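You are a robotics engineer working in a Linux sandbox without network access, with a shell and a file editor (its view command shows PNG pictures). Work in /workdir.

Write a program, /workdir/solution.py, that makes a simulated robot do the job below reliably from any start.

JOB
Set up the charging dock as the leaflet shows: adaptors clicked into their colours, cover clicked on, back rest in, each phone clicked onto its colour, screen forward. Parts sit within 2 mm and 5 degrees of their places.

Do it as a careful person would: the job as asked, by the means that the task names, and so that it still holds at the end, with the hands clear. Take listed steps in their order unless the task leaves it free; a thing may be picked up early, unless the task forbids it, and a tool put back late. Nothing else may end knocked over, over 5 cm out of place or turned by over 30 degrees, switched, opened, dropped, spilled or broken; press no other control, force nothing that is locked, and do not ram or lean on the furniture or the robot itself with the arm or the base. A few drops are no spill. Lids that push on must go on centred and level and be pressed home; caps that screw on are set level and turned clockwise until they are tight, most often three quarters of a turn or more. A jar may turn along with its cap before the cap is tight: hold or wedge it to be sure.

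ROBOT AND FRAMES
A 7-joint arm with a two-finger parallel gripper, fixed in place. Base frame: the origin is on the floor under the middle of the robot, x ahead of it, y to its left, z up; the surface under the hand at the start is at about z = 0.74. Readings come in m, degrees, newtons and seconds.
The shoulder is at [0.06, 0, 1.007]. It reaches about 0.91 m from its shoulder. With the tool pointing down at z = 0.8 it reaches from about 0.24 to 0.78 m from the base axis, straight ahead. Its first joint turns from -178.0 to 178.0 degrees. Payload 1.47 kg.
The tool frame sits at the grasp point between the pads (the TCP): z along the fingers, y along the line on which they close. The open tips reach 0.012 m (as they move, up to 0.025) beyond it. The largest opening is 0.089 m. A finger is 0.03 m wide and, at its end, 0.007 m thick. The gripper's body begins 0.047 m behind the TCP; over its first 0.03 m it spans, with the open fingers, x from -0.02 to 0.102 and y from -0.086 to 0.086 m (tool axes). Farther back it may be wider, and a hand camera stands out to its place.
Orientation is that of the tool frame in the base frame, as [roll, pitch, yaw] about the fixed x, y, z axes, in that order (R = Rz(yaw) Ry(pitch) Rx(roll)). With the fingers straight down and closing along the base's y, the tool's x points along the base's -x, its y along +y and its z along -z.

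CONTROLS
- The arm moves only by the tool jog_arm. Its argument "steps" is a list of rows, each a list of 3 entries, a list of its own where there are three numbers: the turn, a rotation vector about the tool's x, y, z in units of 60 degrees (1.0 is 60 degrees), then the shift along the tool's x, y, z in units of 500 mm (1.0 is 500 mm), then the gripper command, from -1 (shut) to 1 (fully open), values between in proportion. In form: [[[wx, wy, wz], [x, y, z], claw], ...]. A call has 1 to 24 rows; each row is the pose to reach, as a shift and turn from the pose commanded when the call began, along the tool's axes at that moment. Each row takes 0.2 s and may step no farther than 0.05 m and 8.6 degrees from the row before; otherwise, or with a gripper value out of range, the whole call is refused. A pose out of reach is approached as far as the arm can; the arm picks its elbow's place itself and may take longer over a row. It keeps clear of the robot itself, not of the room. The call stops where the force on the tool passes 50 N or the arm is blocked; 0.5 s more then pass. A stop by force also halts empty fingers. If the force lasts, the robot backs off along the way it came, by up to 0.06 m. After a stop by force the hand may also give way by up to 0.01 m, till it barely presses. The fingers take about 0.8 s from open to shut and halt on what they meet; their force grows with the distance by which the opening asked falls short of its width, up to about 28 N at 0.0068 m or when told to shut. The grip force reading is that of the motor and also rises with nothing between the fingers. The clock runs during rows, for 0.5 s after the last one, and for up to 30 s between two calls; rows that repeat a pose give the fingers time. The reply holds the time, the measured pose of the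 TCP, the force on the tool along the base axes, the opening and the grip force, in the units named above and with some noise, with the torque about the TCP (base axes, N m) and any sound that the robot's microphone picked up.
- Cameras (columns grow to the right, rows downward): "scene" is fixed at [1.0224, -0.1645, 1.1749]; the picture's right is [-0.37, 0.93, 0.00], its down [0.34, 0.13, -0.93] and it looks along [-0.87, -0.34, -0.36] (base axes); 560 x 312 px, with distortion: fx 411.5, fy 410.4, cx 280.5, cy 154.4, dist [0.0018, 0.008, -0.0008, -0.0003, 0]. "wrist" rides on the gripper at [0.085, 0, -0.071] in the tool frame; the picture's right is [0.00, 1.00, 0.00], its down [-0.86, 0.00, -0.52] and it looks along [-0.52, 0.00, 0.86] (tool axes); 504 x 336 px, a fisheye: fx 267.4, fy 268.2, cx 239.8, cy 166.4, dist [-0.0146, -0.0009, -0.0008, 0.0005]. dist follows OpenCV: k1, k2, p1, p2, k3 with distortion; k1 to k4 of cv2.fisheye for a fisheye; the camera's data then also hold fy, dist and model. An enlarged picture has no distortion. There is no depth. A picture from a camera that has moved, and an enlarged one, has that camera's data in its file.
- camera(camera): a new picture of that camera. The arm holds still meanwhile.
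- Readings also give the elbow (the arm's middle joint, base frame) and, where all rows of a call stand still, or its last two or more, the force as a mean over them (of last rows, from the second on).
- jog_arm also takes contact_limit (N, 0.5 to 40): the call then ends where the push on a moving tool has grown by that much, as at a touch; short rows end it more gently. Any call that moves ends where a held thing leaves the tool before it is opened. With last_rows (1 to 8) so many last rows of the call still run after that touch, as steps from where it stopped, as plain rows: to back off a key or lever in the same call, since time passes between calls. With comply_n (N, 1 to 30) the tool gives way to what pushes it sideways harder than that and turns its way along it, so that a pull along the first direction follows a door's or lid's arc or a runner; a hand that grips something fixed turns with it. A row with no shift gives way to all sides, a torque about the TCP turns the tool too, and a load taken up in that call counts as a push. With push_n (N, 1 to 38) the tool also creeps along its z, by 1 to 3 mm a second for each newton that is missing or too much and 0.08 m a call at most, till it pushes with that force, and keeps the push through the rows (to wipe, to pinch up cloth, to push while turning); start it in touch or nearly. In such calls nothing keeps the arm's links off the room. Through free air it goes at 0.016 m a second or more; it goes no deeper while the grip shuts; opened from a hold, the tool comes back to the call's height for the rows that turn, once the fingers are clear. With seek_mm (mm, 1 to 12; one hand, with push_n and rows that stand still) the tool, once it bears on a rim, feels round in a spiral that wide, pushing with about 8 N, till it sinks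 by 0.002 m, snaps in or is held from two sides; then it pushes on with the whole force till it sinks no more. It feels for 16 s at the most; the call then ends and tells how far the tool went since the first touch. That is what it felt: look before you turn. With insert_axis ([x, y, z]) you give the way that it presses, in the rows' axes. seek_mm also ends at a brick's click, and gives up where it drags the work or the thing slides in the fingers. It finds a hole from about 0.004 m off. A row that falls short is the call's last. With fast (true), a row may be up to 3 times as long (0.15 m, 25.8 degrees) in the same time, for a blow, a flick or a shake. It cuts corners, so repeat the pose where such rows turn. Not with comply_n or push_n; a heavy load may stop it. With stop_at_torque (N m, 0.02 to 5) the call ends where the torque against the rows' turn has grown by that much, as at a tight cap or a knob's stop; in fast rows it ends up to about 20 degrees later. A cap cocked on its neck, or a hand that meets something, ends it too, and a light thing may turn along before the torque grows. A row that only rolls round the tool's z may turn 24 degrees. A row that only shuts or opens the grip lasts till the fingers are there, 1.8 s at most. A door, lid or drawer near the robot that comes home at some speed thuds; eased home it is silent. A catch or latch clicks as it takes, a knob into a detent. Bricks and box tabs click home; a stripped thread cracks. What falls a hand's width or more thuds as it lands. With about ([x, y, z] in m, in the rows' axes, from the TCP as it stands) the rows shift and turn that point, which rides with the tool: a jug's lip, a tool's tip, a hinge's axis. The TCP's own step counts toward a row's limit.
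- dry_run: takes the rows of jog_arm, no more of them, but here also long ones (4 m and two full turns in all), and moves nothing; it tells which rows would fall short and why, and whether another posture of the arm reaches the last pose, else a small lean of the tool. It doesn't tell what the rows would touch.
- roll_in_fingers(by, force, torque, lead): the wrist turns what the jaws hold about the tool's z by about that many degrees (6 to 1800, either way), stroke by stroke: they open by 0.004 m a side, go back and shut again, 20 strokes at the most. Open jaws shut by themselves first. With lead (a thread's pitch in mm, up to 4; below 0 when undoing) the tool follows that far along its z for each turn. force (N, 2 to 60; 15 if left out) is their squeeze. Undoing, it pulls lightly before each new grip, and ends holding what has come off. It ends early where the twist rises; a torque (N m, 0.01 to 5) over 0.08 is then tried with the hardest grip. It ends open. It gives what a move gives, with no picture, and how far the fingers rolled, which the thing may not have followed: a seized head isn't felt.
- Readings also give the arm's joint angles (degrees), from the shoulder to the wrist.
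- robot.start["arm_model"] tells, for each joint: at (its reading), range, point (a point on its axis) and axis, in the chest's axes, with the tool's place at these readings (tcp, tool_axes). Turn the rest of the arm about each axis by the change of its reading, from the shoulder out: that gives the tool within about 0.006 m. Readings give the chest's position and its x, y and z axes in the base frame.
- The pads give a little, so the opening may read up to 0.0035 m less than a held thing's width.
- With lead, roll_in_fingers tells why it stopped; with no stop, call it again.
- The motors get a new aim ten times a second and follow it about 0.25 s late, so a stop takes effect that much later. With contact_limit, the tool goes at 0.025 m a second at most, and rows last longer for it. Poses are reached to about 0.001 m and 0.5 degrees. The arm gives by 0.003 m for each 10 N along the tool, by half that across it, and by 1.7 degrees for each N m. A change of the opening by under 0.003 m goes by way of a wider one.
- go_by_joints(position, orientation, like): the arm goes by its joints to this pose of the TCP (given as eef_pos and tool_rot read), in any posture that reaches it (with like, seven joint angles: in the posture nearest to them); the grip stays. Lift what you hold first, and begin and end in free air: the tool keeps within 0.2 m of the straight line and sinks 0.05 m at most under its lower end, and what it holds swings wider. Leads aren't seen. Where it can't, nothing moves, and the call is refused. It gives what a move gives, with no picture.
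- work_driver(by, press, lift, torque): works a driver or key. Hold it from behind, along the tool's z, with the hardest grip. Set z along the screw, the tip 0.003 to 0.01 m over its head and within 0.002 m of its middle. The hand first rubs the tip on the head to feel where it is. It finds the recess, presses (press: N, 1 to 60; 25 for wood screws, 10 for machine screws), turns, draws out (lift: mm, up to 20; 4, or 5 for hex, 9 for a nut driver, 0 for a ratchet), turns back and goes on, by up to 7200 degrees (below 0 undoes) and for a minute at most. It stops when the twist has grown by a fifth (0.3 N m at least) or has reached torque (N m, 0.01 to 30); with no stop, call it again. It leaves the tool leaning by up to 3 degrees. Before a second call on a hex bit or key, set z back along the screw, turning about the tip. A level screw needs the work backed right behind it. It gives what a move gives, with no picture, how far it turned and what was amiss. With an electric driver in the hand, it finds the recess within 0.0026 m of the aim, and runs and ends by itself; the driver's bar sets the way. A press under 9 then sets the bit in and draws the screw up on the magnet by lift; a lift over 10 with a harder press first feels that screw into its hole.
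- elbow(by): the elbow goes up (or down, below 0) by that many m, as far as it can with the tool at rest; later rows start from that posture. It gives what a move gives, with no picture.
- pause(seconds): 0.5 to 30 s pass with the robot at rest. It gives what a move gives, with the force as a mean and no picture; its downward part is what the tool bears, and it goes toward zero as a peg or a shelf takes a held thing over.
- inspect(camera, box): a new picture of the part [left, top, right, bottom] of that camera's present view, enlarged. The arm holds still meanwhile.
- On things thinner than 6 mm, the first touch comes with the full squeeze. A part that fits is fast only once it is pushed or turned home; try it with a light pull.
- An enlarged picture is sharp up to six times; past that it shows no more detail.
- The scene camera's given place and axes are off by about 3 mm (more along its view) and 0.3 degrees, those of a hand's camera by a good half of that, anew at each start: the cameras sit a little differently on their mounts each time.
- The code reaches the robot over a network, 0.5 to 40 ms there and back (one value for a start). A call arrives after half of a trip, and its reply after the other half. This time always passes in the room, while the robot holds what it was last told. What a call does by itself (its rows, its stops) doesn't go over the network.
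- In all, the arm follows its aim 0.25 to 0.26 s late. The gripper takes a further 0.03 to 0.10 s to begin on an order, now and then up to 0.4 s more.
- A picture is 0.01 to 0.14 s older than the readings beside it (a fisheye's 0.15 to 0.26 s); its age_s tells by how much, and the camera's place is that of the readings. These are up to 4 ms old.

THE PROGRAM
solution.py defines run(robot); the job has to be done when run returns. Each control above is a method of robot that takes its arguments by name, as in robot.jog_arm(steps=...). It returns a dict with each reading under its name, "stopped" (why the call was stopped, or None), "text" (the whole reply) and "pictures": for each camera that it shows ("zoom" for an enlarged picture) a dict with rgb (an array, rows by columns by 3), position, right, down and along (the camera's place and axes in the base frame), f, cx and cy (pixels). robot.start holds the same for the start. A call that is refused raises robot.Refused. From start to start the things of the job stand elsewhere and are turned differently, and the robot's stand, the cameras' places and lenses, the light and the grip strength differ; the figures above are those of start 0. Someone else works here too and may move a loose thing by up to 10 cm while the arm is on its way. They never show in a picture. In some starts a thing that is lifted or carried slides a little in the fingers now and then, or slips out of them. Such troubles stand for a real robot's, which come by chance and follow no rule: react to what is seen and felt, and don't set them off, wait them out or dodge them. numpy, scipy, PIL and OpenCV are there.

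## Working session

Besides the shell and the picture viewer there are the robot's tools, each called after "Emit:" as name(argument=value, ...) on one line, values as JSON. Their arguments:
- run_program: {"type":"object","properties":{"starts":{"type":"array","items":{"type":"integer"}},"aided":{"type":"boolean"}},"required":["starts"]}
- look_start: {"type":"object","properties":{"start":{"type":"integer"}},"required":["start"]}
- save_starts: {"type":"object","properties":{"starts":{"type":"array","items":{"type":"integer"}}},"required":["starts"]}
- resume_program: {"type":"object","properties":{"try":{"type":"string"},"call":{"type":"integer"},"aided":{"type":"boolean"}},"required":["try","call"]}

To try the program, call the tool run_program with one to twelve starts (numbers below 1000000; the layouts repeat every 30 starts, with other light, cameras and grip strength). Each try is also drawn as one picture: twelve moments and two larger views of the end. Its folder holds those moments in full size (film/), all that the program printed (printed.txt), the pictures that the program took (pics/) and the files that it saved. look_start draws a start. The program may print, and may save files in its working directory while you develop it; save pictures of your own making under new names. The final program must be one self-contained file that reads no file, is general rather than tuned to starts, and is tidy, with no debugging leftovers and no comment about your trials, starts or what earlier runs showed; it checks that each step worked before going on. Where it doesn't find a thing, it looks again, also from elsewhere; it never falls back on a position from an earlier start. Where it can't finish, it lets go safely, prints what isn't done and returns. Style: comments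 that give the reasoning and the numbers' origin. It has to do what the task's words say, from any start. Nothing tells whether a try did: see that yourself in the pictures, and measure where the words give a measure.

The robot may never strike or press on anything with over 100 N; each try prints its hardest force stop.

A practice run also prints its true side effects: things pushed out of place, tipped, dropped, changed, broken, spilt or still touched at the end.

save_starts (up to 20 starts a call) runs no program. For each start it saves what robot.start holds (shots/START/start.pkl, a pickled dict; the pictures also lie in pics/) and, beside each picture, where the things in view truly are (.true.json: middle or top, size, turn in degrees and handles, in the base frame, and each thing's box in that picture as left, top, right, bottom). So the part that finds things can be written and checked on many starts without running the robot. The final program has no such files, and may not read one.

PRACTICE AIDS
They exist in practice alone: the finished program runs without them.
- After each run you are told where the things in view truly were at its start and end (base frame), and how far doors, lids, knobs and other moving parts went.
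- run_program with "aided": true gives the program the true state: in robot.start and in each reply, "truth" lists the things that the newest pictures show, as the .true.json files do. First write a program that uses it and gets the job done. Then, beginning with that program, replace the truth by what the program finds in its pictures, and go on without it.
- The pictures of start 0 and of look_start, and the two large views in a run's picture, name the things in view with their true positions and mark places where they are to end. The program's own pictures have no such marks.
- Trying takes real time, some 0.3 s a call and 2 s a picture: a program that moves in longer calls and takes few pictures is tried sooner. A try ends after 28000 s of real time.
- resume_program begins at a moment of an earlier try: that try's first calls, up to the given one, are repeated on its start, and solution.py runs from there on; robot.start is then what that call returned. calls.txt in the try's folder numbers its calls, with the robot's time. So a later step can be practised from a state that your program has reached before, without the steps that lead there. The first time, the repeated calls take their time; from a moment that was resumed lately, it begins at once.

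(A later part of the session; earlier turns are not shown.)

```bash
cd /workdir && cat dev/p1.py dev/p2.py
```

```text
"""Sets up the charging dock: adaptors, cover, back rest, phones, in the leaflet's order.

The dock's printed marks calibrate the hand camera. Each part is then found in pictures, gripped
across its thickness, measured again between the fingers, and lowered onto the freshly measured
dock under a force guard. A click and a last look tell that it is home.

Lengths are in mm, angles in degrees, forces in N; poses are 4 x 4 matrices. The dock's frame
lies in the middle of its top: x from the red to the blue socket, y to the back, z up. A part's
frame lies in the middle of its body, with the same axes once it is fitted.
"""
import itertools
import re
from dataclasses import dataclass, replace

import cv2
import numpy as np
from numpy.linalg import inv, norm
from scipy.ndimage import gaussian_filter1d, map_coordinates
from scipy.optimize import least_squares
from scipy.spatial.transform import Rotation


class Setback(Exception):
    """A step did not work; it may work when it is begun afresh."""


# ---------------------------------------------------------------------------- geometry

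def shift(x=0.0, y=0.0, z=0.0):
    pose = np.eye(4)
    pose[:3, 3] = x, y, z
    return pose


def turn(x=0.0, y=0.0, z=0.0):
    pose = np.eye(4)
    pose[:3, :3] = Rotation.from_rotvec([x, y, z], degrees=True).as_matrix()
    return pose


def moved(pose, by):
    """The pose after a shift by[:3] and a turn by[3:] in its own axes."""
    return pose @ shift(*by[:3]) @ turn(*by[3:])


def offset(pose, other):
    """The shift and turn, in the axes of pose, that lead to the other pose."""
    step = inv(pose) @ other
    return np.r_[step[:3, 3], Rotation.from_matrix(step[:3, :3]).as_rotvec(degrees=True)]


def placed(pose, points):
    return np.asarray(points, float) @ pose[:3, :3].T + pose[:3, 3]


def heading(vector):
    return np.degrees(np.arctan2(vector[1], vector[0]))


def tilt(pose):
    return np.degrees(np.arccos(np.clip(pose[2, 2], -1, 1)))


def wrapped(angle):
    return (angle + 180) % 360 - 180


def box(pose, low, high):
    """A box from corner to corner in the frame of pose, as (its middle's pose, half sizes)."""
    low, high = np.array(low, float), np.array(high, float)
    return pose @ shift(*(low + high) / 2), (high - low) / 2


def gaps(poses, halves, other):
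    """How far each of these boxes stays from the other one, by separating axes."""
    rel = inv(other[0]) @ poses
    own = rel[:, :3, :3].transpose(0, 2, 1)
    fixed = np.broadcast_to(np.eye(3), own.shape)
    crossed = np.cross(own[:, :, None], fixed[:, None]).reshape(-1, 9, 3)
    axes = np.concatenate([own, fixed, crossed], axis=1)
    length = norm(axes, axis=2)
    apart = (np.abs(np.einsum("nak,nk->na", axes, rel[:, :3, 3])) - np.abs(axes) @ other[1]
             - np.einsum("nak,nk->na", np.abs(axes @ rel[:, :3, :3]), halves))
    return np.where(length > 0.05, apart / np.maximum(length, 0.05), -np.inf).max(axis=1)


# ---------------------------------------------------------------------------- the hand's shape

FINGER_HALF_WIDTH = 15.0
FULL_OPENING = 89.0


def tip_reach(opening):
    """How far the tips stand beyond the TCP; the fingers swing on an arc (measured by touch)."""
    return float(np.interp(opening, [20, 40, 60, 89], [25.3, 23.9, 21.2, 12.4]))


def hand_boxes(opening):
    """Wrist, plug, camera, body, fingers and knuckles in the tool frame, after the data sheet,
    pictures and touch."""
    tool, tip, pad = np.eye(4), tip_reach(opening), opening / 2
    boxes = [box(tool, (-40, -58, -300), (40, 58, -77)),
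             box(tool, (-58, -22, -130), (-30, 22, -82)),
             box(tool, (20, -18, -135), (110, 18, -63)),
             box(tool, (-20, -55, -77), (26, 55, -47))]
    for side in (tool, turn(z=180)):
        boxes += [box(side, (-15, pad, tip - 7), (15, pad + 7.5, tip)),
                  box(side, (-15, pad, tip - 42), (15, pad + 14, tip - 7)),
                  box(side, (-19, pad + 2, tip - 62), (19, pad + 24, tip - 34)),
                  box(side, (-19, pad + 8, -77), (19, max(pad + 42, 62), tip - 50))]
    return boxes


# ---------------------------------------------------------------------------- pictures

class View:
    """A picture and its camera. A hand camera's view also knows the tool that carried it."""

    def __init__(self, picture, tool=None, mount=None, opening=0.0):
        self.rgb = np.asarray(picture["rgb"], np.float32)[..., :3]
        self.size = np.array(self.rgb.shape[1::-1])
        self.focal = np.array([picture["f"], picture.get("fy", picture["f"])], float)
        self.centre = np.array([picture["cx"], picture["cy"]], float)
        self.fisheye = picture.get("model") == "fisheye"
        self.dist = np.array(picture.get("dist", np.zeros(5)), float)
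        self.tool, self.mount, self.opening = tool, mount, opening
        self.given = shift(*np.multiply(picture["position"], 1000))
        axes = np.column_stack([picture["right"], picture["down"], picture["along"]])
        self.given[:3, :3] = Rotation.from_matrix(axes).as_matrix()

    @property
    def pose(self):
        return self.given if self.tool is None else self.tool @ self.mount

    def per_mm(self, pose):
        return self.focal[0] / norm(pose[:3, 3] - self.pose[:3, 3])

    def project(self, points):
        x, y, z = placed(inv(self.pose), points).T
        if self.fisheye:
            off_axis = np.hypot(x, y) + 1e-9
            angle = np.arctan2(off_axis, z)
            scale = angle * np.polyval([*self.dist[::-1], 1], angle ** 2) / off_axis
        else:
            z = np.maximum(z, 1.0)
            squared = np.minimum((x * x + y * y) / z ** 2, 2.0)
            scale = (1 + self.dist[0] * squared + self.dist[1] * squared ** 2) / z
        return np.column_stack([x * scale, y * scale]) * self.focal + self.centre

    def on_level(self, pixels, z):
        """Where the rays of these pixels meet the level z."""
        flat = ((np.atleast_2d(pixels) - self.centre) / self.focal)[None]
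        undistort = cv2.fisheye.undistortPoints if self.fisheye else cv2.undistortPoints
        flat = undistort(flat, np.eye(3), self.dist).reshape(-1, 2)
        rays = np.column_stack([flat, np.ones(len(flat))]) @ self.pose[:3, :3].T
        eye = self.pose[:3, 3]
        return eye + rays * ((z - eye[2]) / np.minimum(rays[:, 2], -1e-3))[:, None]

    def sees(self, points, blockers=()):
        """Which points lie in the picture, with neither the hand nor a blocker in the way."""
        pixels = self.project(points)
        seen = np.all((pixels > 3) & (pixels < self.size - 4), axis=1)
        if self.tool is not None:
            in_sight = hand_boxes(self.opening + 0.8)[3:]
            blockers = [*blockers, *((self.tool @ at, half) for at, half in in_sight)]
        for at, half in blockers:
            eye = placed(inv(at), self.pose[:3, 3])
            ray = placed(inv(at), points) - eye + 1e-9
            ends = np.sort([(-half - eye) / ray, (half - eye) / ray], axis=0)
            enters, leaves = ends[0].max(axis=1), ends[1].min(axis=1)
            seen &= ~((enters < leaves) & (enters < 1) & (leaves > 0))
        return seen

    def sample(self, pixels):
        rows_cols = [pixels[..., 1], pixels[..., 0]]
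        return np.stack([map_coordinates(self.rgb[..., k], rows_cols, order=1, mode="nearest")
                         for k in range(3)], axis=-1)


def strength(rgb, look):
    """How much colours have a look, scaled so that the things with it reach about 1 and the
    wood, the grey board and white stay near 0. Ratios, so that the exposure hardly matters."""
    r, g, b = rgb[..., 0], rgb[..., 1], rgb[..., 2]
    total = r + g + b + 40
    if look == "red":
        return (r - g - np.abs(g - b)) / total / 0.34
    if look == "green":
        return (g - np.maximum(r, b)) / total / 0.17
    if look == "blue":
        return (b - np.maximum(r, g)) / total / 0.21
    if look == "yellow":
        return (g - b - np.abs(r - g) / 2) / total / 0.2
    if look == "white":
        return np.log(rgb.min(axis=-1) + 15) / 0.6
    return -np.log(total) / 0.6


def blobs(view, look, level=0.45, least=4, known=()):
    """The convex outlines of the regions whose strength of that look passes the level, without
    the known things, each given by points round it."""
    mask = (strength(cv2.GaussianBlur(view.rgb, (0, 0), 0.6), look) > level).astype(np.uint8)
    for points in known:
        hull = cv2.convexHull(np.round(view.project(points)).astype(np.int32))
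        cv2.fillConvexPoly(mask, hull, 0)
        cv2.polylines(mask, [hull], True, 0, 3)
    mask = cv2.morphologyEx(mask, cv2.MORPH_CLOSE, np.ones((3, 3), np.uint8))
    count, labels, stats, _ = cv2.connectedComponentsWithStats(mask)
    return [cv2.convexHull(np.argwhere(labels == k)[:, ::-1].astype(np.float32))[:, 0]
            for k in range(1, count) if stats[k, cv2.CC_STAT_AREA] >= least]


def middle(outline):
    return (outline.min(axis=0) + outline.max(axis=0)) / 2


# ---------------------------------------------------------------------------- models of edges

class Mark:
    """A flat rectangle on a part: a printed field or the rim of a hole. It faces up in the frame
    `face`. look is that of its inside (None: any change). It counts only in searches of at most
    `within` mm, as it could be mistaken for a neighbouring edge in wider ones."""

    def __init__(self, centre, half, corner, look, sides="+x -x +y -y", within=np.inf, face=np.eye(4)):
        frame, points, tangents = face @ shift(*centre), [], []
        for side in sides.split():
            across = "xy".index(side[1])
            along, sign = np.eye(3)[1 - across], 1 if side[0] == "+" else -1
            span = half[1 - across] - corner
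            for t in np.linspace(-span, span, int(np.clip(span, 5, 50))):
                points.append(sign * half[across] * np.eye(3)[across] + t * along)
                tangents.append(along)
        self.points, self.tangents = placed(frame, points), placed(face, tangents)
        self.centre, self.normal, self.look, self.within = frame[:3, 3], frame[:3, 2], look, within

    def outline(self, view, pose):
        facing = (placed(inv(pose), view.pose[:3, 3]) - self.centre) @ self.normal > 0
        return (self.points, self.tangents) if facing else (np.empty((0, 3)), np.empty((0, 3)))


class Solid:
    """A box with the edges along `axis` rounded and the others bevelled, seen by its outline."""

    def __init__(self, centre, half, axis, corner, bevel, look, within=np.inf):
        self.centre, self.look, self.within = np.array(centre, float), look, within
        angles = np.radians(np.repeat([0, 90, 180, 270], 5) + np.tile(np.linspace(0, 90, 5), 4))
        quadrant = np.repeat([[1, 1], [-1, 1], [-1, -1], [1, -1]], 5, axis=0)
        core = quadrant * (np.delete(half, axis) - corner)
        ring = np.column_stack([np.cos(angles), np.sin(angles)])
        self.points = self.centre + np.vstack([
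            np.insert(core + (corner - inset) * ring, axis,
                      sign * (half[axis] - bevel + inset), axis=1)
            for sign in (-1, 1) for inset in (0, bevel)])

    def outline(self, view, pose):
        eye = placed(inv(view.pose) @ pose, self.points)
        flat = (eye[:, :2] / np.maximum(eye[:, 2:], 1) * view.focal).astype(np.float32)
        hull = cv2.convexHull(flat, returnPoints=False)[:, 0]
        hull = np.append(hull, hull[0])
        run = np.r_[0, np.cumsum(norm(np.diff(flat[hull], axis=0), axis=1) + 1e-6)]
        at = np.linspace(0, run[-1], int(np.clip(run[-1] / 2, 24, 600)), endpoint=False)
        side = np.searchsorted(run, at, side="right") - 1
        first, second = self.points[hull[side]], self.points[hull[side + 1]]
        share = ((at - run[side]) / np.diff(run)[side])[:, None]
        return first + share * (second - first), (second - first) / norm(second - first, axis=1)[:, None]


def find_edges(view, shapes, pose, reach, blockers=()):
    """Searches across the model's visible outlines, up to reach mm each way, for the true edges.
    Gives the model's points, the pixels found for them (nan if none) and the search directions."""
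    found = [(np.empty((0, 3)), np.empty((0, 2)), np.empty((0, 2)))]
    for shape in shapes:
        if reach > shape.within:
            continue
        points, tangents = shape.outline(view, pose)
        seen = view.sees(placed(pose, points), blockers)
        if not seen.any():
            continue
        points, tangents = points[seen], tangents[seen]
        world = placed(pose, points)
        pixels = view.project(world)
        along = view.project(placed(pose, points + 0.05 * tangents)) - pixels
        along /= norm(along, axis=1)[:, None] + 1e-12
        out = along[:, ::-1] * [1, -1]
        inside = view.project(placed(pose, [shape.centre]))
        out *= np.sign(np.sum(out * (pixels - inside), axis=1))[:, None]

        span = max(2.0, reach * view.focal[0] / np.median(norm(world - view.pose[:3, 3], axis=1)))
        steps = np.arange(-round(2 * span) - 8, round(2 * span) + 9) / 2
        line = pixels[:, None] + steps[None, :, None] * out[:, None]
        colours = np.mean([view.sample(line + k * along[:, None]) for k in (-1, 0, 1)], axis=0)
        slope = gaussian_filter1d(colours, 1.8, axis=1, order=1)
        if shape.look is None:
            drop = norm(slope, axis=2) / (gaussian_filter1d(colours.mean(axis=2), 4, axis=1) + 30)
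        else:
            drop = -gaussian_filter1d(strength(colours, shape.look), 2.2, axis=1, order=1)
        nearness = (np.abs(steps) <= span) / (1 + 0.7 * (steps / span) ** 2)
        best = np.argmax(drop * nearness, axis=1)
        rows = np.arange(len(best))

        # The look tells which edge it is; the plain colour change places it without bias.
        change = colours[rows, np.maximum(best - 5, 0)] - colours[rows, np.minimum(best + 5, len(steps) - 1)]
        steep = -np.einsum("nsk,nk->ns", slope, change)
        close = np.abs(np.arange(len(steps)) - best[:, None]) <= 3
        peak = np.clip(np.argmax(np.where(close, steep, -np.inf), axis=1), 1, len(steps) - 2)
        before, top, after = (steep[rows, peak + k] for k in (-1, 0, 1))
        between = np.clip((before - after) / (2 * (before - 2 * top + after) - 1e-9), -1, 1)
        edge = pixels + out * (steps[peak] + between / 2)[:, None]
        edge[drop[rows, best] < 0.02] = np.nan
        found.append((points, edge, out))
    return [np.vstack(column) for column in zip(*found)]


def misses(view, pose, edges):
    """How many pixels the model's points lie from the edges found for them."""
    points, pixels, out = edges
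    return np.sum((view.project(placed(pose, points)) - pixels) * out, axis=1)


def robust_solve(errors, start, spread, scale, noise):
    """Least squares with Cauchy weights on errors(x) (pixels, each uncertain by noise; nan is
    left out), with x held to 0 +- spread."""
    x, spread = np.array(start, float), np.array(spread, float)
    for _ in range(5):
< truncated lines 324-329 >
...spread ** -2)
    return x


def fit(views, shapes, guess, spread, reaches, blockers=()):
    """The pose near the guess (within about spread, per axis) that lays the shapes on the
    pictures' edges, and the share of their visible outline that then lies on an edge."""
    x = np.zeros(6)
    for reach in reaches:
        edges = [find_edges(v, shapes, moved(guess, x), reach, blockers) for v in views]

        def errors(by):
            return np.concatenate([misses(v, moved(guess, by), e) for v, e in zip(views, edges)])

        per_mm = np.mean([view.per_mm(guess) for view in views])
        # An edge's points err together, so the whole outline counts as four measurements.
        noise = np.hypot(0.3, 0.08 * per_mm) * np.sqrt(len(errors(x)) / 4 + 1)
        x = robust_solve(errors, x, spread, max(0.6, reach * per_mm / 4), noise)
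    # Several views agree with each other only as well as the camera's place is known.
    hits = np.abs(errors(x)) < max(1.0, (0.25 if len(views) == 1 else 0.6) * per_mm)
    # A long part's sides also match when it lies further along, so its cross edges count apart.
    out = np.vstack([found[2] for found in edges])
    sides = np.abs(out @ np.linalg.eigh(out.T @ out)[1][:, 1]) > 0.7
    share = min(hits[sides].sum() / max(sides.sum(), 20), hits[~sides].sum() / max((~sides).sum(), 3))
    return moved(guess, x), share


# ---------------------------------------------------------------------------- the kit
# Sizes are those of the kit itself, measured in calibrated close-ups to about 0.1 mm.

TABLE_Z = 740.0                    # given; it only guides the first search
BOARD_THICKNESS = 8.0
BOARD = ((-317, -142, -40), (317, 124, -24))           # two of its corners, from the dock
DOCK_HALF = (125.0, 45.0)
DOCK_HEIGHT = 24.0
SOCKETS = {"red": -78.0, "green": 0.0, "blue": 78.0}
LABEL_Y = -33.3
DOCK_LABELS = [Mark((x, LABEL_Y, 0), (25, 7.25), 3.5, colour) for colour, x in SOCKETS.items()]
DOCK_PATCHES = [Mark((x, 0, 0), (14, 9.95), 3.5, colour) for colour, x in SOCKETS.items()]
LEAFLET = shift(0, 150, -DOCK_HEIGHT) @ turn(x=-30)    # it leans back no nearer than this plane

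# The cover's yellow stripe, its slot and its three windows.
STRIPE_Y, STRIPE_HALF = -16.3, 112.7
WINDOWS = [Mark((x, 2.2, 7), (9.4, 4.45), 1.0, None, "+x -x -y", within=3) for x in (0, -78, 78)]
STRIPE = Mark((0, STRIPE_Y, 7), (STRIPE_HALF, 1.0), 0.5, "yellow")
COVER_SHAPES = [STRIPE,
                Mark((0, 10.4, 7), (110.3, 2.3), 0.8, "dark", "+y", within=1.5),
                Mark((0, 10.4, 7), (110.3, 2.3), 0.8, "dark", "+x -x", within=3),
                *WINDOWS]


@dataclass(eq=False)
class Part:
    """One loose part of the kit. Heights on it count from the middle of its body."""

    kind: str
    colour: str
    half: tuple                    # half sizes of its body
    shapes: list                   # the edges by which it is measured
    seat: np.ndarray               # its pose on the dock
    entry: float                   # how deep it sinks into the seat
    push: float                    # about twice the push that takes it home
    stage: tuple                   # where it waits, from the seat, for the last look at the dock
    tips: float                    # the height of the finger tips on it
    lift: float                    # how far it must be free to rise, off its holder and its seat
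    stored: float                  # its height over the dock's top while it is unused
    holder: tuple = None           # two corners of the rack or stand that it waits in
    sunk: float = 0.0              # how much of its body that holder hides
    below: float = 0.0             # how far a plug stands out under its body
    above: float = 0.0             # and over it
    telltales: tuple = ()          # further edges, which tell which way round it lies
    grips: tuple = (0,)            # where along it the fingers may take it
    play: tuple = (5, 5, 0.3, 0.3, 0.3, 5)     # how uncertain its pose is; most stand level
    latches: bool = True
    attempts: int = 0              # how often it has been lowered onto its seat
    fitted: bool = False
    grip: object = None            # the grip by which it was fitted
    pose: np.ndarray = None        # where it was last seen; None while it is missing
    last: np.ndarray = None        # the point where it went missing
    home: np.ndarray = None        # where it was first seen, in its holder

    def __post_init__(self):
        self.name, self.half = f"{self.colour} {self.kind}", np.array(self.half, float)

    def bounds(self, pose, sag=0.0):
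        return box(pose, -self.half - [0, 0, self.below + sag], self.half + [0, 0, self.above])

    def corners(self, pose):
        at, half = self.bounds(pose)
        return placed(at, half * list(itertools.product((-1, 1), repeat=3)))


def adaptor(colour):
    return Part("adaptor", colour, (9, 4, 7), [Solid((0, 0, 0), (9, 4, 7), 2, 2.0, 0.7, colour)],
                shift(SOCKETS[colour], 0, 7), entry=12, push=22, stage=(0, 0, 36), tips=-5, lift=55,
                stored=-3, holder=((-18, -32, -21), (18, 32, -7)), below=12, above=6,
                telltales=(Solid((0, 0, -13), (6, 2.2, 6), 2, 0.8, 0.5, None),))


def cover():
    # It waits behind its seat, where it does not hide the dock's labels. It may lie aslant on
    # the board's edge, and so near other things that its middle cannot be gripped.
    return Part("cover", "dark", (120, 20, 7), COVER_SHAPES, shift(0, -2.2, 7), entry=14, push=18,
                stage=(0, 26, 36), tips=-3.5, lift=65, stored=-19, play=(5, 5, 4, 3, 3, 3),
                grips=(0, *range(-90, 91, 15)),
                telltales=(Solid((0, 0, 0), (120, 20, 7), 2, 1.0, 0.6, "dark"),))


def back_rest():
    # It is taken off its middle, so that the camera sees one end of it in the hand.
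    return Part("back rest", "white", (110, 2, 36), [Solid((0, 0, 0), (110, 2, 36), 1, 0.3, 0.2, "white")],
                shift(0, 8.2, 38), entry=12, push=10, stage=(0, 0, 34), tips=-4, lift=65, stored=12,
                holder=((-75, -12, -36), (75, 12, -20)), sunk=16, grips=(-32,), latches=False)


def phone(colour):
    # It waits in front of its seat, as it ends less than 1 mm from the back rest.
    half = (29.6, 5.3, 61)
    sticker = Mark((0, 30.3, half[1]), (15.5, 6.8), 0.5, "white", face=turn(x=90))
    lens = Mark((16.8, -50, half[1]), (3.4, 3.4), 2.4, "dark", face=turn(x=-90))
    return Part("phone", colour, half, [Solid((0, 0, 0), half, 1, 6.5, 0.9, colour)],
                shift(SOCKETS[colour], 0, 75), entry=6, push=16, stage=(0, -12, 22), tips=19, lift=100,
                stored=40, holder=((-37, -12, -64), (37, 12, -42)), sunk=19, telltales=(sticker, lens))


# ---------------------------------------------------------------------------- first guesses

def dock_guess(view, z):
    """The dock's rough pose from its row of coloured labels on white, or None."""
    spots = {colour: [view.on_level(middle(b), z)[0] for b in blobs(view, colour, 0.35)]
             for colour in SOCKETS}
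    painted = np.array([(x, LABEL_Y + y, 0) for x in (-20, -7, 7, 20) for y in (-4.5, 4.5)])
    blank = np.array([(x, y, 0) for x in (-114, -39, 39, 114) for y in (-37, -30, 30)])
    best, best_score = None, 0.35
    for first, second in itertools.combinations(SOCKETS, 2):
        apart = SOCKETS[second] - SOCKETS[first]
        for p, q in itertools.product(spots[first], spots[second]):
            if abs(norm(q - p) / apart - 1) > 0.12:
                continue
            pose = (shift(*(p + q) / 2) @ turn(z=heading(q - p))
                    @ shift(-(SOCKETS[first] + SOCKETS[second]) / 2, -LABEL_Y))
            score = 0.0
            for colour, x in SOCKETS.items():
                inside, outside = placed(pose, painted + [x, 0, 0]), placed(pose, blank)
                paint = [np.clip(strength(view.sample(view.project(points)), colour), 0, 1)
                         * view.sees(points) for points in (inside, outside)]
                score += paint[0].mean() / 3 - paint[1].mean()
            if score > best_score:
                best, best_score = pose, score
    return best


def cover_guesses(view, z):
    """Rough poses of the cover from its yellow stripe, a thin bright line with the dark body
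    on one side; the one with the most of the stripe in sight first."""
    smooth = cv2.GaussianBlur(view.rgb, (0, 0), 0.6)
    yellow = smooth[..., 1] - smooth[..., 2]
    size = 2 * int(2.5 * view.focal[0] / (view.pose[2, 3] - z) + 1.5) + 1
    ridge = cv2.morphologyEx(yellow, cv2.MORPH_TOPHAT, np.ones((size, size), np.uint8))
    mask = (ridge > 0.13 * np.median(smooth[..., 1])) & (strength(smooth, "yellow") > 0.35)
    if not mask.any():
        return []
    labels = cv2.connectedComponents(mask.astype(np.uint8))[1][mask]
    points = view.on_level(np.argwhere(mask)[:, ::-1].astype(float), z)
    guesses = []
    for k in np.nonzero(np.bincount(labels) >= 20)[0]:
        # A finger may cut the stripe in two, so all that lies on a piece's line is joined to it.
        on_line = labels == k
        for _ in range(2):
            centre = points[on_line].mean(axis=0)
            along = np.linalg.svd(points[on_line] - centre, full_matrices=False)[2][0]
            line = shift(*centre) @ turn(z=heading(along))
            x, y, _ = placed(inv(line), points).T
            on_line = (labels == k) | (np.abs(y) < 2.5) & (np.abs(x) < 2 * STRIPE_HALF)
        x, y = x[on_line], y[on_line]
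        if not 60 < np.ptp(x) < 260 or y.std() > 2.5 or any(
                norm(offset(pose, line)[1:3] - [STRIPE_Y, 7]) < 3 for _, pose in guesses):
            continue
        behind = np.array([(t, y - STRIPE_Y, 0) for t in np.quantile(x, np.linspace(0.1, 0.9, 9))
                           for y in (-9, -5, 9.5, 11.5, 16)])
        light = [view.sample(view.project(placed(line, behind * [1, side, 1]))).max(axis=1).mean()
                 for side in (1, -1)]
        if min(light) > 0.9 * max(light):
            continue
        # Of a stripe that is not seen whole, either end may be a true one.
        middles = [x.min() + STRIPE_HALF, x.max() - STRIPE_HALF]
        for at in [np.mean(middles)] if np.ptp(middles) < 16 else middles:
            guesses.append((np.ptp(x), line @ shift(at) @ turn(z=180 * np.argmin(light))
                            @ shift(0, -STRIPE_Y, -7)))
    return [pose for _, pose in sorted(guesses, key=lambda guess: -guess[0])]


def regions(view, colour, known=()):
    """The outlines of all that has a part's plain colour. White has no hue, so it is tried at
    three levels of brightness."""
    if colour != "white":
        return blobs(view, colour, 0.33, 15, known)
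    dim, bright = np.percentile(strength(view.rgb, "white"), [40, 97])
    return [outline for share in (0.35, 0.55, 0.75)
            for outline in blobs(view, "white", dim + share * (bright - dim), 100, known)]


def match(sightings, points, starts, free, tries):
    """Shifts and turns a body, given by its points, along the free axes until it fills the
    outlines of the sightings, which are pairs of a view and an outline. The best few starts are
    tried. Gives the mean miss, as a share of the body's size, and the pose."""
    angles = np.linspace(0, 2 * np.pi, 24, endpoint=False)
    directions = np.array([np.cos(angles), np.sin(angles)])
    size = norm(np.ptp(points, axis=0)) / 2

    def errors(pose):
        return np.concatenate([
            ((view.project(placed(pose, points)) @ directions).max(axis=0) - (outline @ directions).max(axis=0) - 0.3)
            / (size * view.per_mm(pose) + 6) for view, outline in sightings])

    results = [(np.inf, starts[0])]
    for start in sorted(starts, key=lambda pose: norm(errors(pose)))[:tries]:
        if np.abs(errors(start)).mean() < 0.3:
            result = least_squares(lambda x: errors(moved(start, x @ np.eye(6)[free])), np.zeros(len(free)),
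                                   loss="soft_l1", f_scale=0.03, max_nfev=25)
            results.append((np.abs(result.fun).mean(), moved(start, result.x @ np.eye(6)[free])))
    return min(results, key=lambda result: result[0])


def solid_guesses(view, part, z):
    """Rough poses of an upright, plain-coloured part with its middle at the height z, the
    likeliest first."""
    points = part.shapes[0].points.copy()
    points[:, 2] = np.maximum(points[:, 2], part.sunk - part.half[2])
    guesses = []
    for outline in regions(view, part.colour):
        centre = shift(*view.on_level(middle(outline), z)[0])
        starts = [centre @ turn(z=yaw) for yaw in range(0, 180, 12)]
        guesses.append(match([(view, outline)], points, starts, free=[0, 1, 5], tries=1))
    return [pose for error, pose in sorted(guesses, key=lambda guess: guess[0]) if error < 0.1]


def crossing(sightings, z):
    """The point nearest to the rays through the outlines' middles; with one ray, at the level z."""
    left, right = 0.001 * np.diag([0, 0, 1.0]), np.array([0, 0, 0.001 * z])
    for view, outline in sightings:
        eye = view.pose[:3, 3]
        ray = view.on_level(middle(outline), z)[0] - eye
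        across = np.eye(3) - np.outer(ray, ray) / (ray @ ray)
        left, right = left + across, right + across @ eye
    return np.linalg.solve(left, right)


def attitude(part, sightings, centre, blockers):
    """The pose of a part that lies anyhow, or None. Its outlines leave open which way round a
    plain body lies, and how the cover is turned about its stripe; the finer edges decide."""
    views = [view for view, _ in sightings]
    if part.kind == "cover":
        starts = [shift(*centre) @ turn(z=yaw) @ shift(*-STRIPE.centre) for yaw in range(0, 180, 10)]
        rough = match(sightings, STRIPE.points, starts, free=[0, 1, 2, 4, 5], tries=1)[1]
        ways = [shift(*STRIPE.centre) @ turn(z=end) @ turn(x=roll) @ shift(*-STRIPE.centre)
                for end in (0, 180) for roll in range(-90, 91, 15)]
    else:
        starts = [shift(*centre) @ turn(*by) for by in Rotation.random(400, 0).as_rotvec(degrees=True)]
        rough = match(sightings, part.shapes[0].points, starts, free=[0, 1, 2, 3, 4, 5], tries=8)[1]
        ways = [turn(*by) for by in 180 * np.eye(4, 3)]

    def support(pose):
        found = [find_edges(view, [*part.shapes, *part.telltales], pose, 1, blockers) for view in views]
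        return sum(np.sum(np.abs(misses(view, pose, edges)) < 0.6 * view.per_mm(pose))
                   for view, edges in zip(views, found))

    pose, share = max((fit(views, part.shapes, rough @ way, [4, 4, 4, 8, 8, 8], (3, 1.5, 0.7), blockers)
                       for way in ways), key=lambda result: support(result[0]))
    # A part that lies flat to within the error of all this does lie flat.
    up = pose[2, :3]
    if norm(up - np.round(up)) * norm(part.half) < 1.5 and np.abs(up).max() > 0.9:
        pose = pose @ turn(*np.degrees(np.cross(np.round(up), up)))
    return pose if share > 0.45 else None
```

```bash
cd /workdir && cat dev/p3.py; sed -n 1,300p dev/p4.py
```

```text
# ---------------------------------------------------------------------------- the arm

DOWN = turn(x=180)

# From the arm's model: the links from the shoulder to the elbow and on to the wrist, the angle by
# which the forearm's axis dips under the second link, and the wrist's place from the TCP.
UPPER_LINK, LOWER_LINK, FOREARM_DIP = 297.7, 351.2, 12.75
WRIST_BEHIND, WRIST_ASIDE = 247.0, 76.0


def raised(pose, by):
    return shift(z=by) @ pose


def upward(tool):
    """The steepest way up that keeps the pads in their planes."""
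    up = np.array([0, 0, 1]) - tool[2, 1] * tool[:3, 1]
    return up / norm(up)


def backed(tool, by):
    return shift(*by * upward(tool)) @ tool


class Arm:
    """The robot's controls, in mm and poses."""

    def __init__(self, robot):
        self.robot, self.claw, self.sound = robot, 1.0, None
        self.note(robot.start)
        self.shoulder = np.multiply(robot.start["chest position"], 1000) + [60, 0, 0]
        self.lens = robot.start["pictures"]["wrist"]
        self.mount = inv(self.tool) @ View(self.lens).given

    def call(self, control, **arguments):
        """Uses a control and listens: a latch snaps as it takes, and pops as it lets go."""
        try:
            reply = getattr(self.robot, control)(**arguments)
        except self.robot.Refused as refusal:
            raise Setback(f"the robot refused a move ({refusal})") from None
        for line in re.findall(r"^heard.*", reply["text"], re.MULTILINE):
            self.sound = [self.sound, *re.findall(r"snap|pop", line)][-1]
        return reply

    def note(self, reply):
        self.reply, self.rested = reply, False
        self.tool = shift(*np.multiply(reply["eef_pos"], 1000))
        self.tool[:3, :3] = Rotation.from_euler("xyz", reply["tool_rot"], degrees=True).as_matrix()
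        self.opening = 1000 * reply["grip_width"]
        self.force = np.array(reply.get("mean force", reply["wrist_force"]))
        self.joints = np.array(reply["joint angles"])
        self.stopped = bool(reply["stopped"]) or "out of reach" in reply["text"]

    # Ways are laid out round the shoulder, as radius, bearing, height, roll and two tilts. The
    # roll is about the last joint's angle, so a straight way in it never crosses that joint's stop.

    def polar(self, tool, near=0.0):
        out = (tool[:3, 3] - self.shoulder)[:2]
        yaw = heading([tool[0, 0] - tool[1, 1], tool[1, 0] + tool[0, 1]])
        roll = near + wrapped(heading(out) - yaw - near)
        return np.r_[norm(out), heading(out), tool[2, 3], roll, offset(turn(z=yaw) @ DOWN, tool)[3:5]]

    def here(self):
        return self.polar(self.tool, self.joints[6])

    def tool_at(self, place):
        radius, bearing, z, roll, *tilts = place
        return (shift(*self.shoulder[:2], z) @ turn(z=bearing) @ shift(radius) @ turn(z=-roll)
                @ DOWN @ turn(*tilts))

    def way(self, start, end, step):
        """Tool poses from one polar place to another, at most step mm and 7.5 degrees apart."""
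        change = end - start
        length = norm([change[0], np.radians(change[1]) * max(start[0], end[0]), change[2]])
        angle = abs(change[1] - change[3]) + norm(change[4:])
        count = int(max(length / step, angle / min(step, 7.5))) + 1
        return np.array([self.tool_at(place) for place in np.linspace(start, end, count + 1)[1:]])

    def reaches(self, tools, spare=9):
        """Whether the arm gets to all these poses with its elbow upright. spare is the stretch
        to be left over, in mm; the room left at the other limits grows with it."""
        tools = np.asarray(tools)
        axis = tools[:, :3, 2]
        forearm = behind = tools[:, :3, 3] - WRIST_BEHIND * axis - self.shoulder
        # The wrist lies aside of the tool's axis toward the forearm, which depends on it in turn.
        for _ in range(5):
            aside = np.cross(axis, np.cross(forearm, axis))
            wrist = behind - WRIST_ASIDE * aside / norm(aside, axis=1, keepdims=True)
            stretch, out = norm(wrist, axis=1), norm(wrist[:, :2], axis=1, keepdims=True)
            fold = (LOWER_LINK ** 2 + stretch ** 2 - UPPER_LINK ** 2) / (2 * LOWER_LINK * stretch)
            slope = np.arcsin(wrist[:, 2] / stretch) - np.arccos(np.clip(fold, -1, 1)) - np.radians(FOREARM_DIP)
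            forearm = np.column_stack([np.cos(slope)[:, None] * wrist[:, :2] / out, np.sin(slope)])
        under = np.column_stack([np.sin(slope)[:, None] * wrist[:, :2] / out, -np.cos(slope)])
        roll = heading([np.sum(aside * tools[:, :3, k], axis=1) for k in (0, 1)])
        return bool(stretch.max() < UPPER_LINK + LOWER_LINK - spare
                    and stretch.min() > 180 + 10 * spare                   # clear of the robot's column
                    and np.abs(roll).max() < 175 - 2.5 * spare             # the last joint's stop
                    and np.sum(axis * under, axis=1).min() > spare / 40)   # the wrist stays bent down

    def jog(self, tools, **options):
        steps = np.round([offset(self.tool, tool) for tool in tools], 4)
        rows = [[(step[3:] / 60).tolist(), (step[:3] / 500).tolist(), self.claw] for step in steps]
        self.note(self.call("jog_arm", steps=rows, **options))

    def follow(self, tools, **options):
        """Goes along the poses; tells whether it came through without being stopped."""
        for first in range(0, len(tools), 24):
            self.jog(tools[first:first + 24], **options)
            if self.stopped:
                return False
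        return True

    def untwist(self):
        """The arm picks its elbow's place itself and may drift toward its joints' stops. It is
        set upright in steps of 30 degrees, during which the tool strays by a few mm only."""
        before = np.inf
        while 20 < abs(self.joints[2]) < before - 5:
            before = abs(self.joints[2])
            bearing = heading(placed(self.tool, (0, 0, -WRIST_BEHIND)) - self.shoulder)
            twist = np.array([wrapped(self.joints[0] - bearing), 0, self.joints[2], 0, 0, 0, 0])
            like = self.joints - twist * min(1, 30 / np.abs(twist).max())
            try:
                self.note(self.call("go_by_joints", position=self.reply["eef_pos"],
                                    orientation=self.reply["tool_rot"], like=like.tolist()))
            except Setback:
                return             # there is no room for it here; it is tried again further on

    def roll_to(self, roll):
        """Turns the hand where it is, with the fingers straight down."""
        self.follow(self.way(self.here(), np.r_[self.here()[:3], roll, 0, 0], 36))

    def glide(self, goal, step=15.0, **options):
        """A short move straight to the goal."""
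        here = self.here()
        return self.follow(self.way(here, self.polar(goal, here[3]), step), **options)

    def nudge(self, by):
        """A small shift along the base's axes; the two still rows give a mean force."""
        self.jog([shift(*by) @ self.tool] * 3)

    def creep(self, goal, start, point):
        """Brings a point that rides with the tool exactly to its goal, coming from start (a shift
        off the goal); tells whether nothing was in the way. The arm lands up to 1 mm off, at
        random. So the steps are short, and each corrects less than the one before, which
        averages those errors out."""
        start = np.array(start, float)
        for _ in range(4):
            if not self.glide(shift(*start) @ goal, 8, contact_limit=4):
                return False
            if norm(offset(self.tool, goal)[3:]) < 0.3:
                break
        for left, gain in ((1, 1), (0.75, 0.7), (0.5, 0.4), (0.25, 0.3), (0, 0.5), (0, 0.5), (0, 0.5)):
            error = placed(goal, point) + left * start - placed(self.tool, point)
            if left == 0 and norm(error[:2]) < 0.6:
                break
            self.jog([shift(*gain * error - min(left, 0.25) * start) @ self.tool], contact_limit=4)
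            if self.stopped:
                return False
        return True

    def open_to(self, opening):
        self.claw = 2 * opening / FULL_OPENING - 1
        self.jog([self.tool])

    def rest(self):
        """The hand camera's pictures are up to 0.26 s old, and the arm lags as much again."""
        if not self.rested:
            self.note(self.call("pause", seconds=0.6))
            self.rested = True

    def look(self, points=None):
        """A picture by the hand camera: the whole of it, or enlarged (up to six times, 84
        pixels) on these points."""
        self.rest()
        if points is None:
            picture = self.call("camera", camera="wrist")["pictures"]["wrist"]
        else:
            lens = View(self.lens, self.tool, self.mount)
            pixels = np.clip(lens.project(points), 0, lens.size)
            side = np.clip(1.15 * np.ptp(pixels, axis=0).max() + 16, 84, lens.size.min())
            corner = np.clip(middle(pixels) - side / 2, 0, lens.size - side)
            frame = [int(edge) for edge in (*corner, *(corner + side))]
            picture = self.call("inspect", camera="wrist", box=frame)["pictures"]["zoom"]
        return View(picture, self.tool, self.mount, self.opening)


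# ---------------------------------------------------------------------------- the workplace

MARGIN = 11.0                      # room left on fast ways: rough places, cut corners, the arm's lag
SLIDE = 12.0                       # how far a carried part may slide down in the fingers unnoticed
CARRYING_STEP = 12.0               # 60 mm a second: a part that slips out then does not tumble far


class Bench:
    """What is known of the workplace, and the ways of finding it out and moving about in it."""

    def __init__(self, arm):
        self.arm = arm
        self.adaptors = [adaptor(colour) for colour in SOCKETS]
        self.cover, self.back_rest = cover(), back_rest()
        # The camera mostly rides on the red side, so that side stays free for longest.
        self.phones = [phone(colour) for colour in reversed(SOCKETS)]
        self.parts = [*self.adaptors, self.cover, self.back_rest, *self.phones]
        self.calibrated = False
        self.dock = None
        self.board = None          # the dock's frame as it first stood; the holders stay there
        self.held = None           # the part in the hand
        self.hold = None           # its pose in the tool's frame
        self.grip = None           # how it was taken

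    def where(self, part):
        if part is self.held:
            return self.arm.tool @ self.hold
        return self.dock @ part.seat if part.fitted else part.pose

    def bodies(self, *without):
        return [part.bounds(self.where(part)) for part in self.parts
                if part not in without and self.where(part) is not None]

    def dock_box(self):
        return box(self.dock, (-DOCK_HALF[0], -DOCK_HALF[1], -DOCK_HEIGHT), (*DOCK_HALF, 0))

    def obstacles(self, without=None):
        # A missing part may stand anywhere, so the table counts as that much higher.
        table = max([-DOCK_HEIGHT - BOARD_THICKNESS] + [
            part.stored + part.half[2] + part.above for part in self.parts if self.where(part) is None])
        return [box(self.board, (-2000, -2000, -500), (2000, 2000, table)),
                box(self.board, *BOARD),
                box(self.board @ LEAFLET, (-220, 0, 0), (220, 150, 330)),
                self.dock_box(),
                *(box(part.home, *part.holder) for part in self.parts
                  if part.home is not None and part.holder),
                *self.bodies(without, self.held)]

    def clear(self, tools, margin=MARGIN, opening=None, without=None, sag=SLIDE):
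        """Whether the hand, with what it holds, stays that far from the room at these poses."""
        moving = hand_boxes(self.arm.opening if opening is None else opening)
        if self.held:
            moving.append(self.held.bounds(self.hold, sag))
        poses = np.concatenate([np.asarray(tools) @ at for at, _ in moving])
        halves = np.repeat([half for _, half in moving], len(tools), axis=0)
        return all(gaps(poses, halves, thing).min() > margin for thing in self.obstacles(without))

    def clear_above(self, place):
        """The lowest polar place straight above this one that is well clear of the room."""
        places = [place + [0, 0, rise, 0, 0, 0] for rise in range(0, 250, 5)]
        return next((p for p in places if self.clear([self.arm.tool_at(p)], MARGIN + 1)), places[-1])

    def route(self, goal):
        """The legs of the lowest free way to the goal, or None: straight up, across, straight
        down. Where the arm is too short for that, the way across is drawn in toward it."""
        arm = self.arm
        start, end = arm.here(), arm.polar(goal)
        if not arm.reaches([goal], 7):
            return None
        out, over = self.clear_above(start), self.clear_above(end)
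        if not self.clear(arm.way(over, end, 10), 2, sag=0):
            return None
        detours = itertools.product(range(0, 320, 20), (0, 50, 100, 160))
        for rise, inward in sorted(detours, key=lambda detour: detour[0] + detour[1] / 3):
            level = min(out[2], over[2]) + rise
            high = [np.r_[p[0] - inward, p[1], max(p[2], level), p[3:]] for p in (out, over)]
            stops = [out, *high, over]
            across = np.vstack([arm.way(a, b, 10) for a, b in zip(stops, stops[1:])])
            if arm.reaches(across, 5) and self.clear(across):
                stops = [start, *high, end] if inward == 0 else [start, *stops, end]
                step = CARRYING_STEP if self.held else 36
                return [arm.way(a, b, step) for a, b in zip(stops, stops[1:]) if norm(b - a) > 0.5]
        return None

    def travel(self, *goals):
        """Goes to the first of the goals to which there is a free way."""
        legs = next((legs for legs in map(self.route, goals) if legs is not None), None)
        if legs is None:
            raise Setback("there is no free way")
        for piece in (piece for leg in legs for piece in np.array_split(leg, len(leg) // 16 + 1)):
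            if not self.arm.follow(piece):
                raise Setback("the arm was stopped on its way")
            if self.clear([self.arm.tool]):
                self.arm.untwist()

    def aim(self, target, distance, yaw, lean):
        """Points the hand camera at the target, with the hand turned by yaw from the dock; a
        lean of 31 degrees makes it look straight down. Where that is too far or too near, the
        hand swings about the target, toward the shoulder or away from it."""
        tool = turn(z=heading(self.dock[:, 0]) + yaw) @ DOWN @ turn(y=lean)
        tool = shift(*(target - placed(tool @ self.arm.mount, (0, 0, distance)))) @ tool
        pivot = shift(*target) @ turn(z=heading(target - self.arm.shoulder))
        self.travel(*(raised(pivot @ turn(y=-swing) @ inv(pivot) @ tool, rise)
                      for swing in sorted(range(-30, 46, 5), key=abs) for rise in (0, 25, 50)))

    # ------------------------------------------------------------------------ the dock

    def dock_marks(self):
        """The labels, and the patches that nothing covers yet."""
        return DOCK_LABELS + [patch for patch, part in zip(DOCK_PATCHES, self.adaptors)
                              if not part.fitted]

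    def look_at_dock(self):
        return self.arm.look(placed(self.dock, np.vstack([m.points for m in self.dock_marks()])))

    def measure_dock(self, reaches=(3, 1.5, 0.7)):
        """Renews the dock's place from a picture; tells whether it was seen there."""
        height = 0.2 if self.calibrated else 5
        pose, share = fit([self.look_at_dock()], self.dock_marks(), self.dock,
                          [4, 4, height, 0.05, 0.05, 2], reaches, self.bodies())
        if share > 0.55:
            self.dock = shift(*pose[:2, 3], self.dock[2, 3]) @ turn(z=heading(pose[:, 0]))
        return share > 0.55

    def spot_dock(self):
        """The dock's rough pose. Nothing is known of the room yet, so the hand only turns where it is."""
        arm, z = self.arm, TABLE_Z + BOARD_THICKNESS + DOCK_HEIGHT
        guess = dock_guess(View(arm.call("camera", camera="scene")["pictures"]["scene"]), z)
        for roll in (np.clip(arm.here()[3], -120, 120), 110, 55, 0, -55, -110):
            arm.roll_to(roll)
            arm.untwist()
            guess = dock_guess(arm.look(), z) if guess is None else guess
            if guess is not None:
                self.dock = self.board = guess
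                return
        raise Setback("the dock is not to be seen")

    def find_dock(self):
        """Looks for the dock from above, around where it was last seen."""
        around = self.dock
        for x, y in ((0, -30), (-80, -100), (80, -100)):
            self.aim(placed(around, (x, y, 0)), 330, 180, 20)
            guess = dock_guess(self.arm.look(), around[2, 3])
            if guess is not None:
                self.dock = guess
                if self.measure_dock((8, 5, 3, 1.5, 0.7)):
                    return
                self.dock = around
        raise Setback("the dock is not to be seen")

    def calibrate(self):
        """The camera sits some 2 mm off its given place. Three views of the dock's marks with
        the hand turned and leant differently tell that error apart from the dock's own place."""
        self.spot_dock()
        self.find_dock()
        arm, marks, views = self.arm, self.dock_marks(), []
        for yaw, lean in ((180, 31), (90, 0), (0, 10)):
            self.aim(placed(self.dock, (0, -15, 0)), 255, yaw, lean)
            views.append(self.look_at_dock())

        def errors(by):
            for view in views:
                view.mount = moved(arm.mount, by[:6])
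            return np.concatenate([misses(view, moved(self.dock, by[6:]), found)
                                   for view, found in zip(views, edges)])

        x = np.zeros(12)
        for reach in (6, 4, 2, 1, 0.6):
            edges = [find_edges(view, marks, moved(self.dock, x[6:]), reach) for view in views]
            x = robust_solve(errors, x, [3, 3, 3, 0.3, 0.3, 0.3, 9, 9, 9, 0.02, 0.02, 3], reach, 1.3)
            on_edge = np.mean(np.abs(errors(x)) < 1)
        if on_edge < 0.75:
            raise Setback("the views of the dock disagree")
        arm.mount = moved(arm.mount, x[:6])
        self.dock = self.board = moved(self.dock, x[6:])
        self.calibrated = True

    # ------------------------------------------------------------------------ the loose parts

    def guesses(self, view, part):
        """Rough poses that the picture suggests for a part, off the dock and the leaflet."""
        z = self.board[2, 3] + part.stored
        if part is self.cover:
            poses = cover_guesses(view, z + part.half[2])
        else:
            # These parts look alike both ways round, but for a phone's screen (see find_screens).
            poses = [pose @ turn(z=180 * (pose[:, 0] @ self.board[:, 0] < 0))
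                     for pose in solid_guesses(view, part, z)]
        return [pose for pose in poses
                if np.any(np.abs(offset(self.dock, pose)[:2]) > DOCK_HALF)
                and offset(self.board, pose)[1] < LEAFLET[1, 3]
                and norm(offset(self.board, pose)[:2]) < 520]

    def lose(self, part):
        part.last, part.pose = self.where(part)[:3, 3], None
        self.held = None if part is self.held else self.held

    def measure(self, part, guess, reaches):
        """A part's pose by an enlarged picture, or None if it does not stand near the guess."""
        view = self.arm.look(part.corners(guess))
        blockers = self.bodies(part) + ([box(guess, *part.holder)] if part.sunk else [])
        pose, share = fit([view], part.shapes, guess, part.play, reaches, blockers)
        return pose if share > 0.45 else None

    def survey(self, wanted):
        """Looks down on the room round the dock, and from further places while a part is missing."""
        wanted = [part for part in wanted if part.pose is None]
        for x, y, yaw in ((-130, -55, 90), (150, -55, 90), (0, -200, 180), (-260, 20, 180),
                          (240, -130, 180), (-220, -180, 180), (0, 50, 180)):
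            missing = [part for part in wanted if part.pose is None]
            if not missing:
                break
            self.aim(placed(self.board, (x, y, 0)), 330, yaw, 25)
            self.arm.open_to(FULL_OPENING)
            view = self.arm.look()
            for part in missing:
                for guess in self.guesses(view, part)[:3]:
                    if part.pose is None:
                        part.pose = self.measure(part, guess, (8, 4, 2, 1))
                part.home = part.pose if part.home is None else part.home
        self.find_screens([part for part in wanted if part in self.phones and part.pose is not None])

    def find_screens(self, phones):
        """Looks at the phones from the front: a screen is dark, a back has the case's colour."""
        if phones:
            centre = np.mean([part.pose[:3, 3] for part in phones], axis=0)
            self.aim(centre - 170 * self.board[:3, 1], 280, 180, 31)
            view = self.arm.look()
        for part in phones:
            face = [(x, -part.half[1], z) for x in (-16, 0, 16) for z in (0, 12, 24, 36)]
            colours = view.sample(view.project(placed(part.pose, face)))
            if np.median(strength(colours, part.colour)) > 0.6:
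                part.pose = part.pose @ turn(z=180)

    def sight(self, view, part, near):
        """The outline of a part that lies anyhow within 200 mm of a point, or None. For the
        cover it is that of its stripe."""
        if part is self.cover:
            outlines = [view.project(placed(pose, STRIPE.points)) for pose in cover_guesses(view, near[2])[:1]]
        else:
            known = [placed(self.dock, mark.points) for mark in DOCK_LABELS + DOCK_PATCHES
                     if mark.look == part.colour]
            known += [other.corners(self.where(other)) for other in self.parts
                      if other.colour == part.colour and self.where(other) is not None]
            outlines = regions(view, part.colour, known)
        best, best_span = None, 0.6 * np.median(part.half)
        for outline in outlines:
            points = view.on_level(outline, near[2])
            span = norm(np.ptp(points, axis=0)) / 2
            if (best_span < span < 2 * norm(part.half) and norm(middle(points) - near) < 200
                    and placed(inv(self.board), middle(points))[1] < LEAFLET[1, 3]):
                best, best_span = outline, span
        return best

    def locate(self, part):
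        """Finds a part that has fallen or been moved, in whatever way it now lies, by enlarged
        pictures from above and from three sides."""
        arm, sightings = self.arm, []
        centre = np.r_[part.last[:2], self.board[2, 3] - DOCK_HEIGHT / 2]
        around = norm(part.half) + part.below + 4
        for ahead, yaw, lean in ((0, 180, 31), (130, 180, 31), (0, 150, 0), (0, 30, 0)):
            self.aim(centre - ahead * self.board[:3, 1], max(250, 2.6 * around), yaw, lean)
            arm.open_to(FULL_OPENING)
            view = arm.look()
            outline = self.sight(view, part, centre)
            if outline is not None:
                view = arm.look(view.on_level(middle(outline), centre[2]) + around * np.r_[np.eye(3), -np.eye(3)])
                outline = self.sight(view, part, centre)
            if outline is not None:
                sightings.append((view, outline))
                centre = crossing(sightings, centre[2])
        if len(sightings) > 1:
            part.pose = attitude(part, sightings, centre, [self.dock_box(), *self.bodies(part)])


# ---------------------------------------------------------------------------- the job

TRIES = 15
LIGHT_PUSH = 7.0                   # clearly a touch, yet too little to drag the loose dock
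PAD = np.array([(x, 0, -z) for x in np.arange(-14.25, 15, 1.5) for z in np.arange(0.75, 24, 1.5)])


@dataclass
class Grip:
    tool: np.ndarray               # the tool's pose in the part's frame
    width: float                   # how thick the part is between the pads
    opening: float                 # how wide the fingers come and go
    hover: float                   # how far they back off to be clear of it
    goal: np.ndarray = None        # where it is to be set down, if not in its seat


class Job(Bench):

    def feasible(self, part, grip, tools):
        """Whether the hand, open or shut, has room and reach at these poses."""
        return self.arm.reaches(tools) and all(
            self.clear(tools, 0.8, opening, part) for opening in (grip.width, grip.opening))
```

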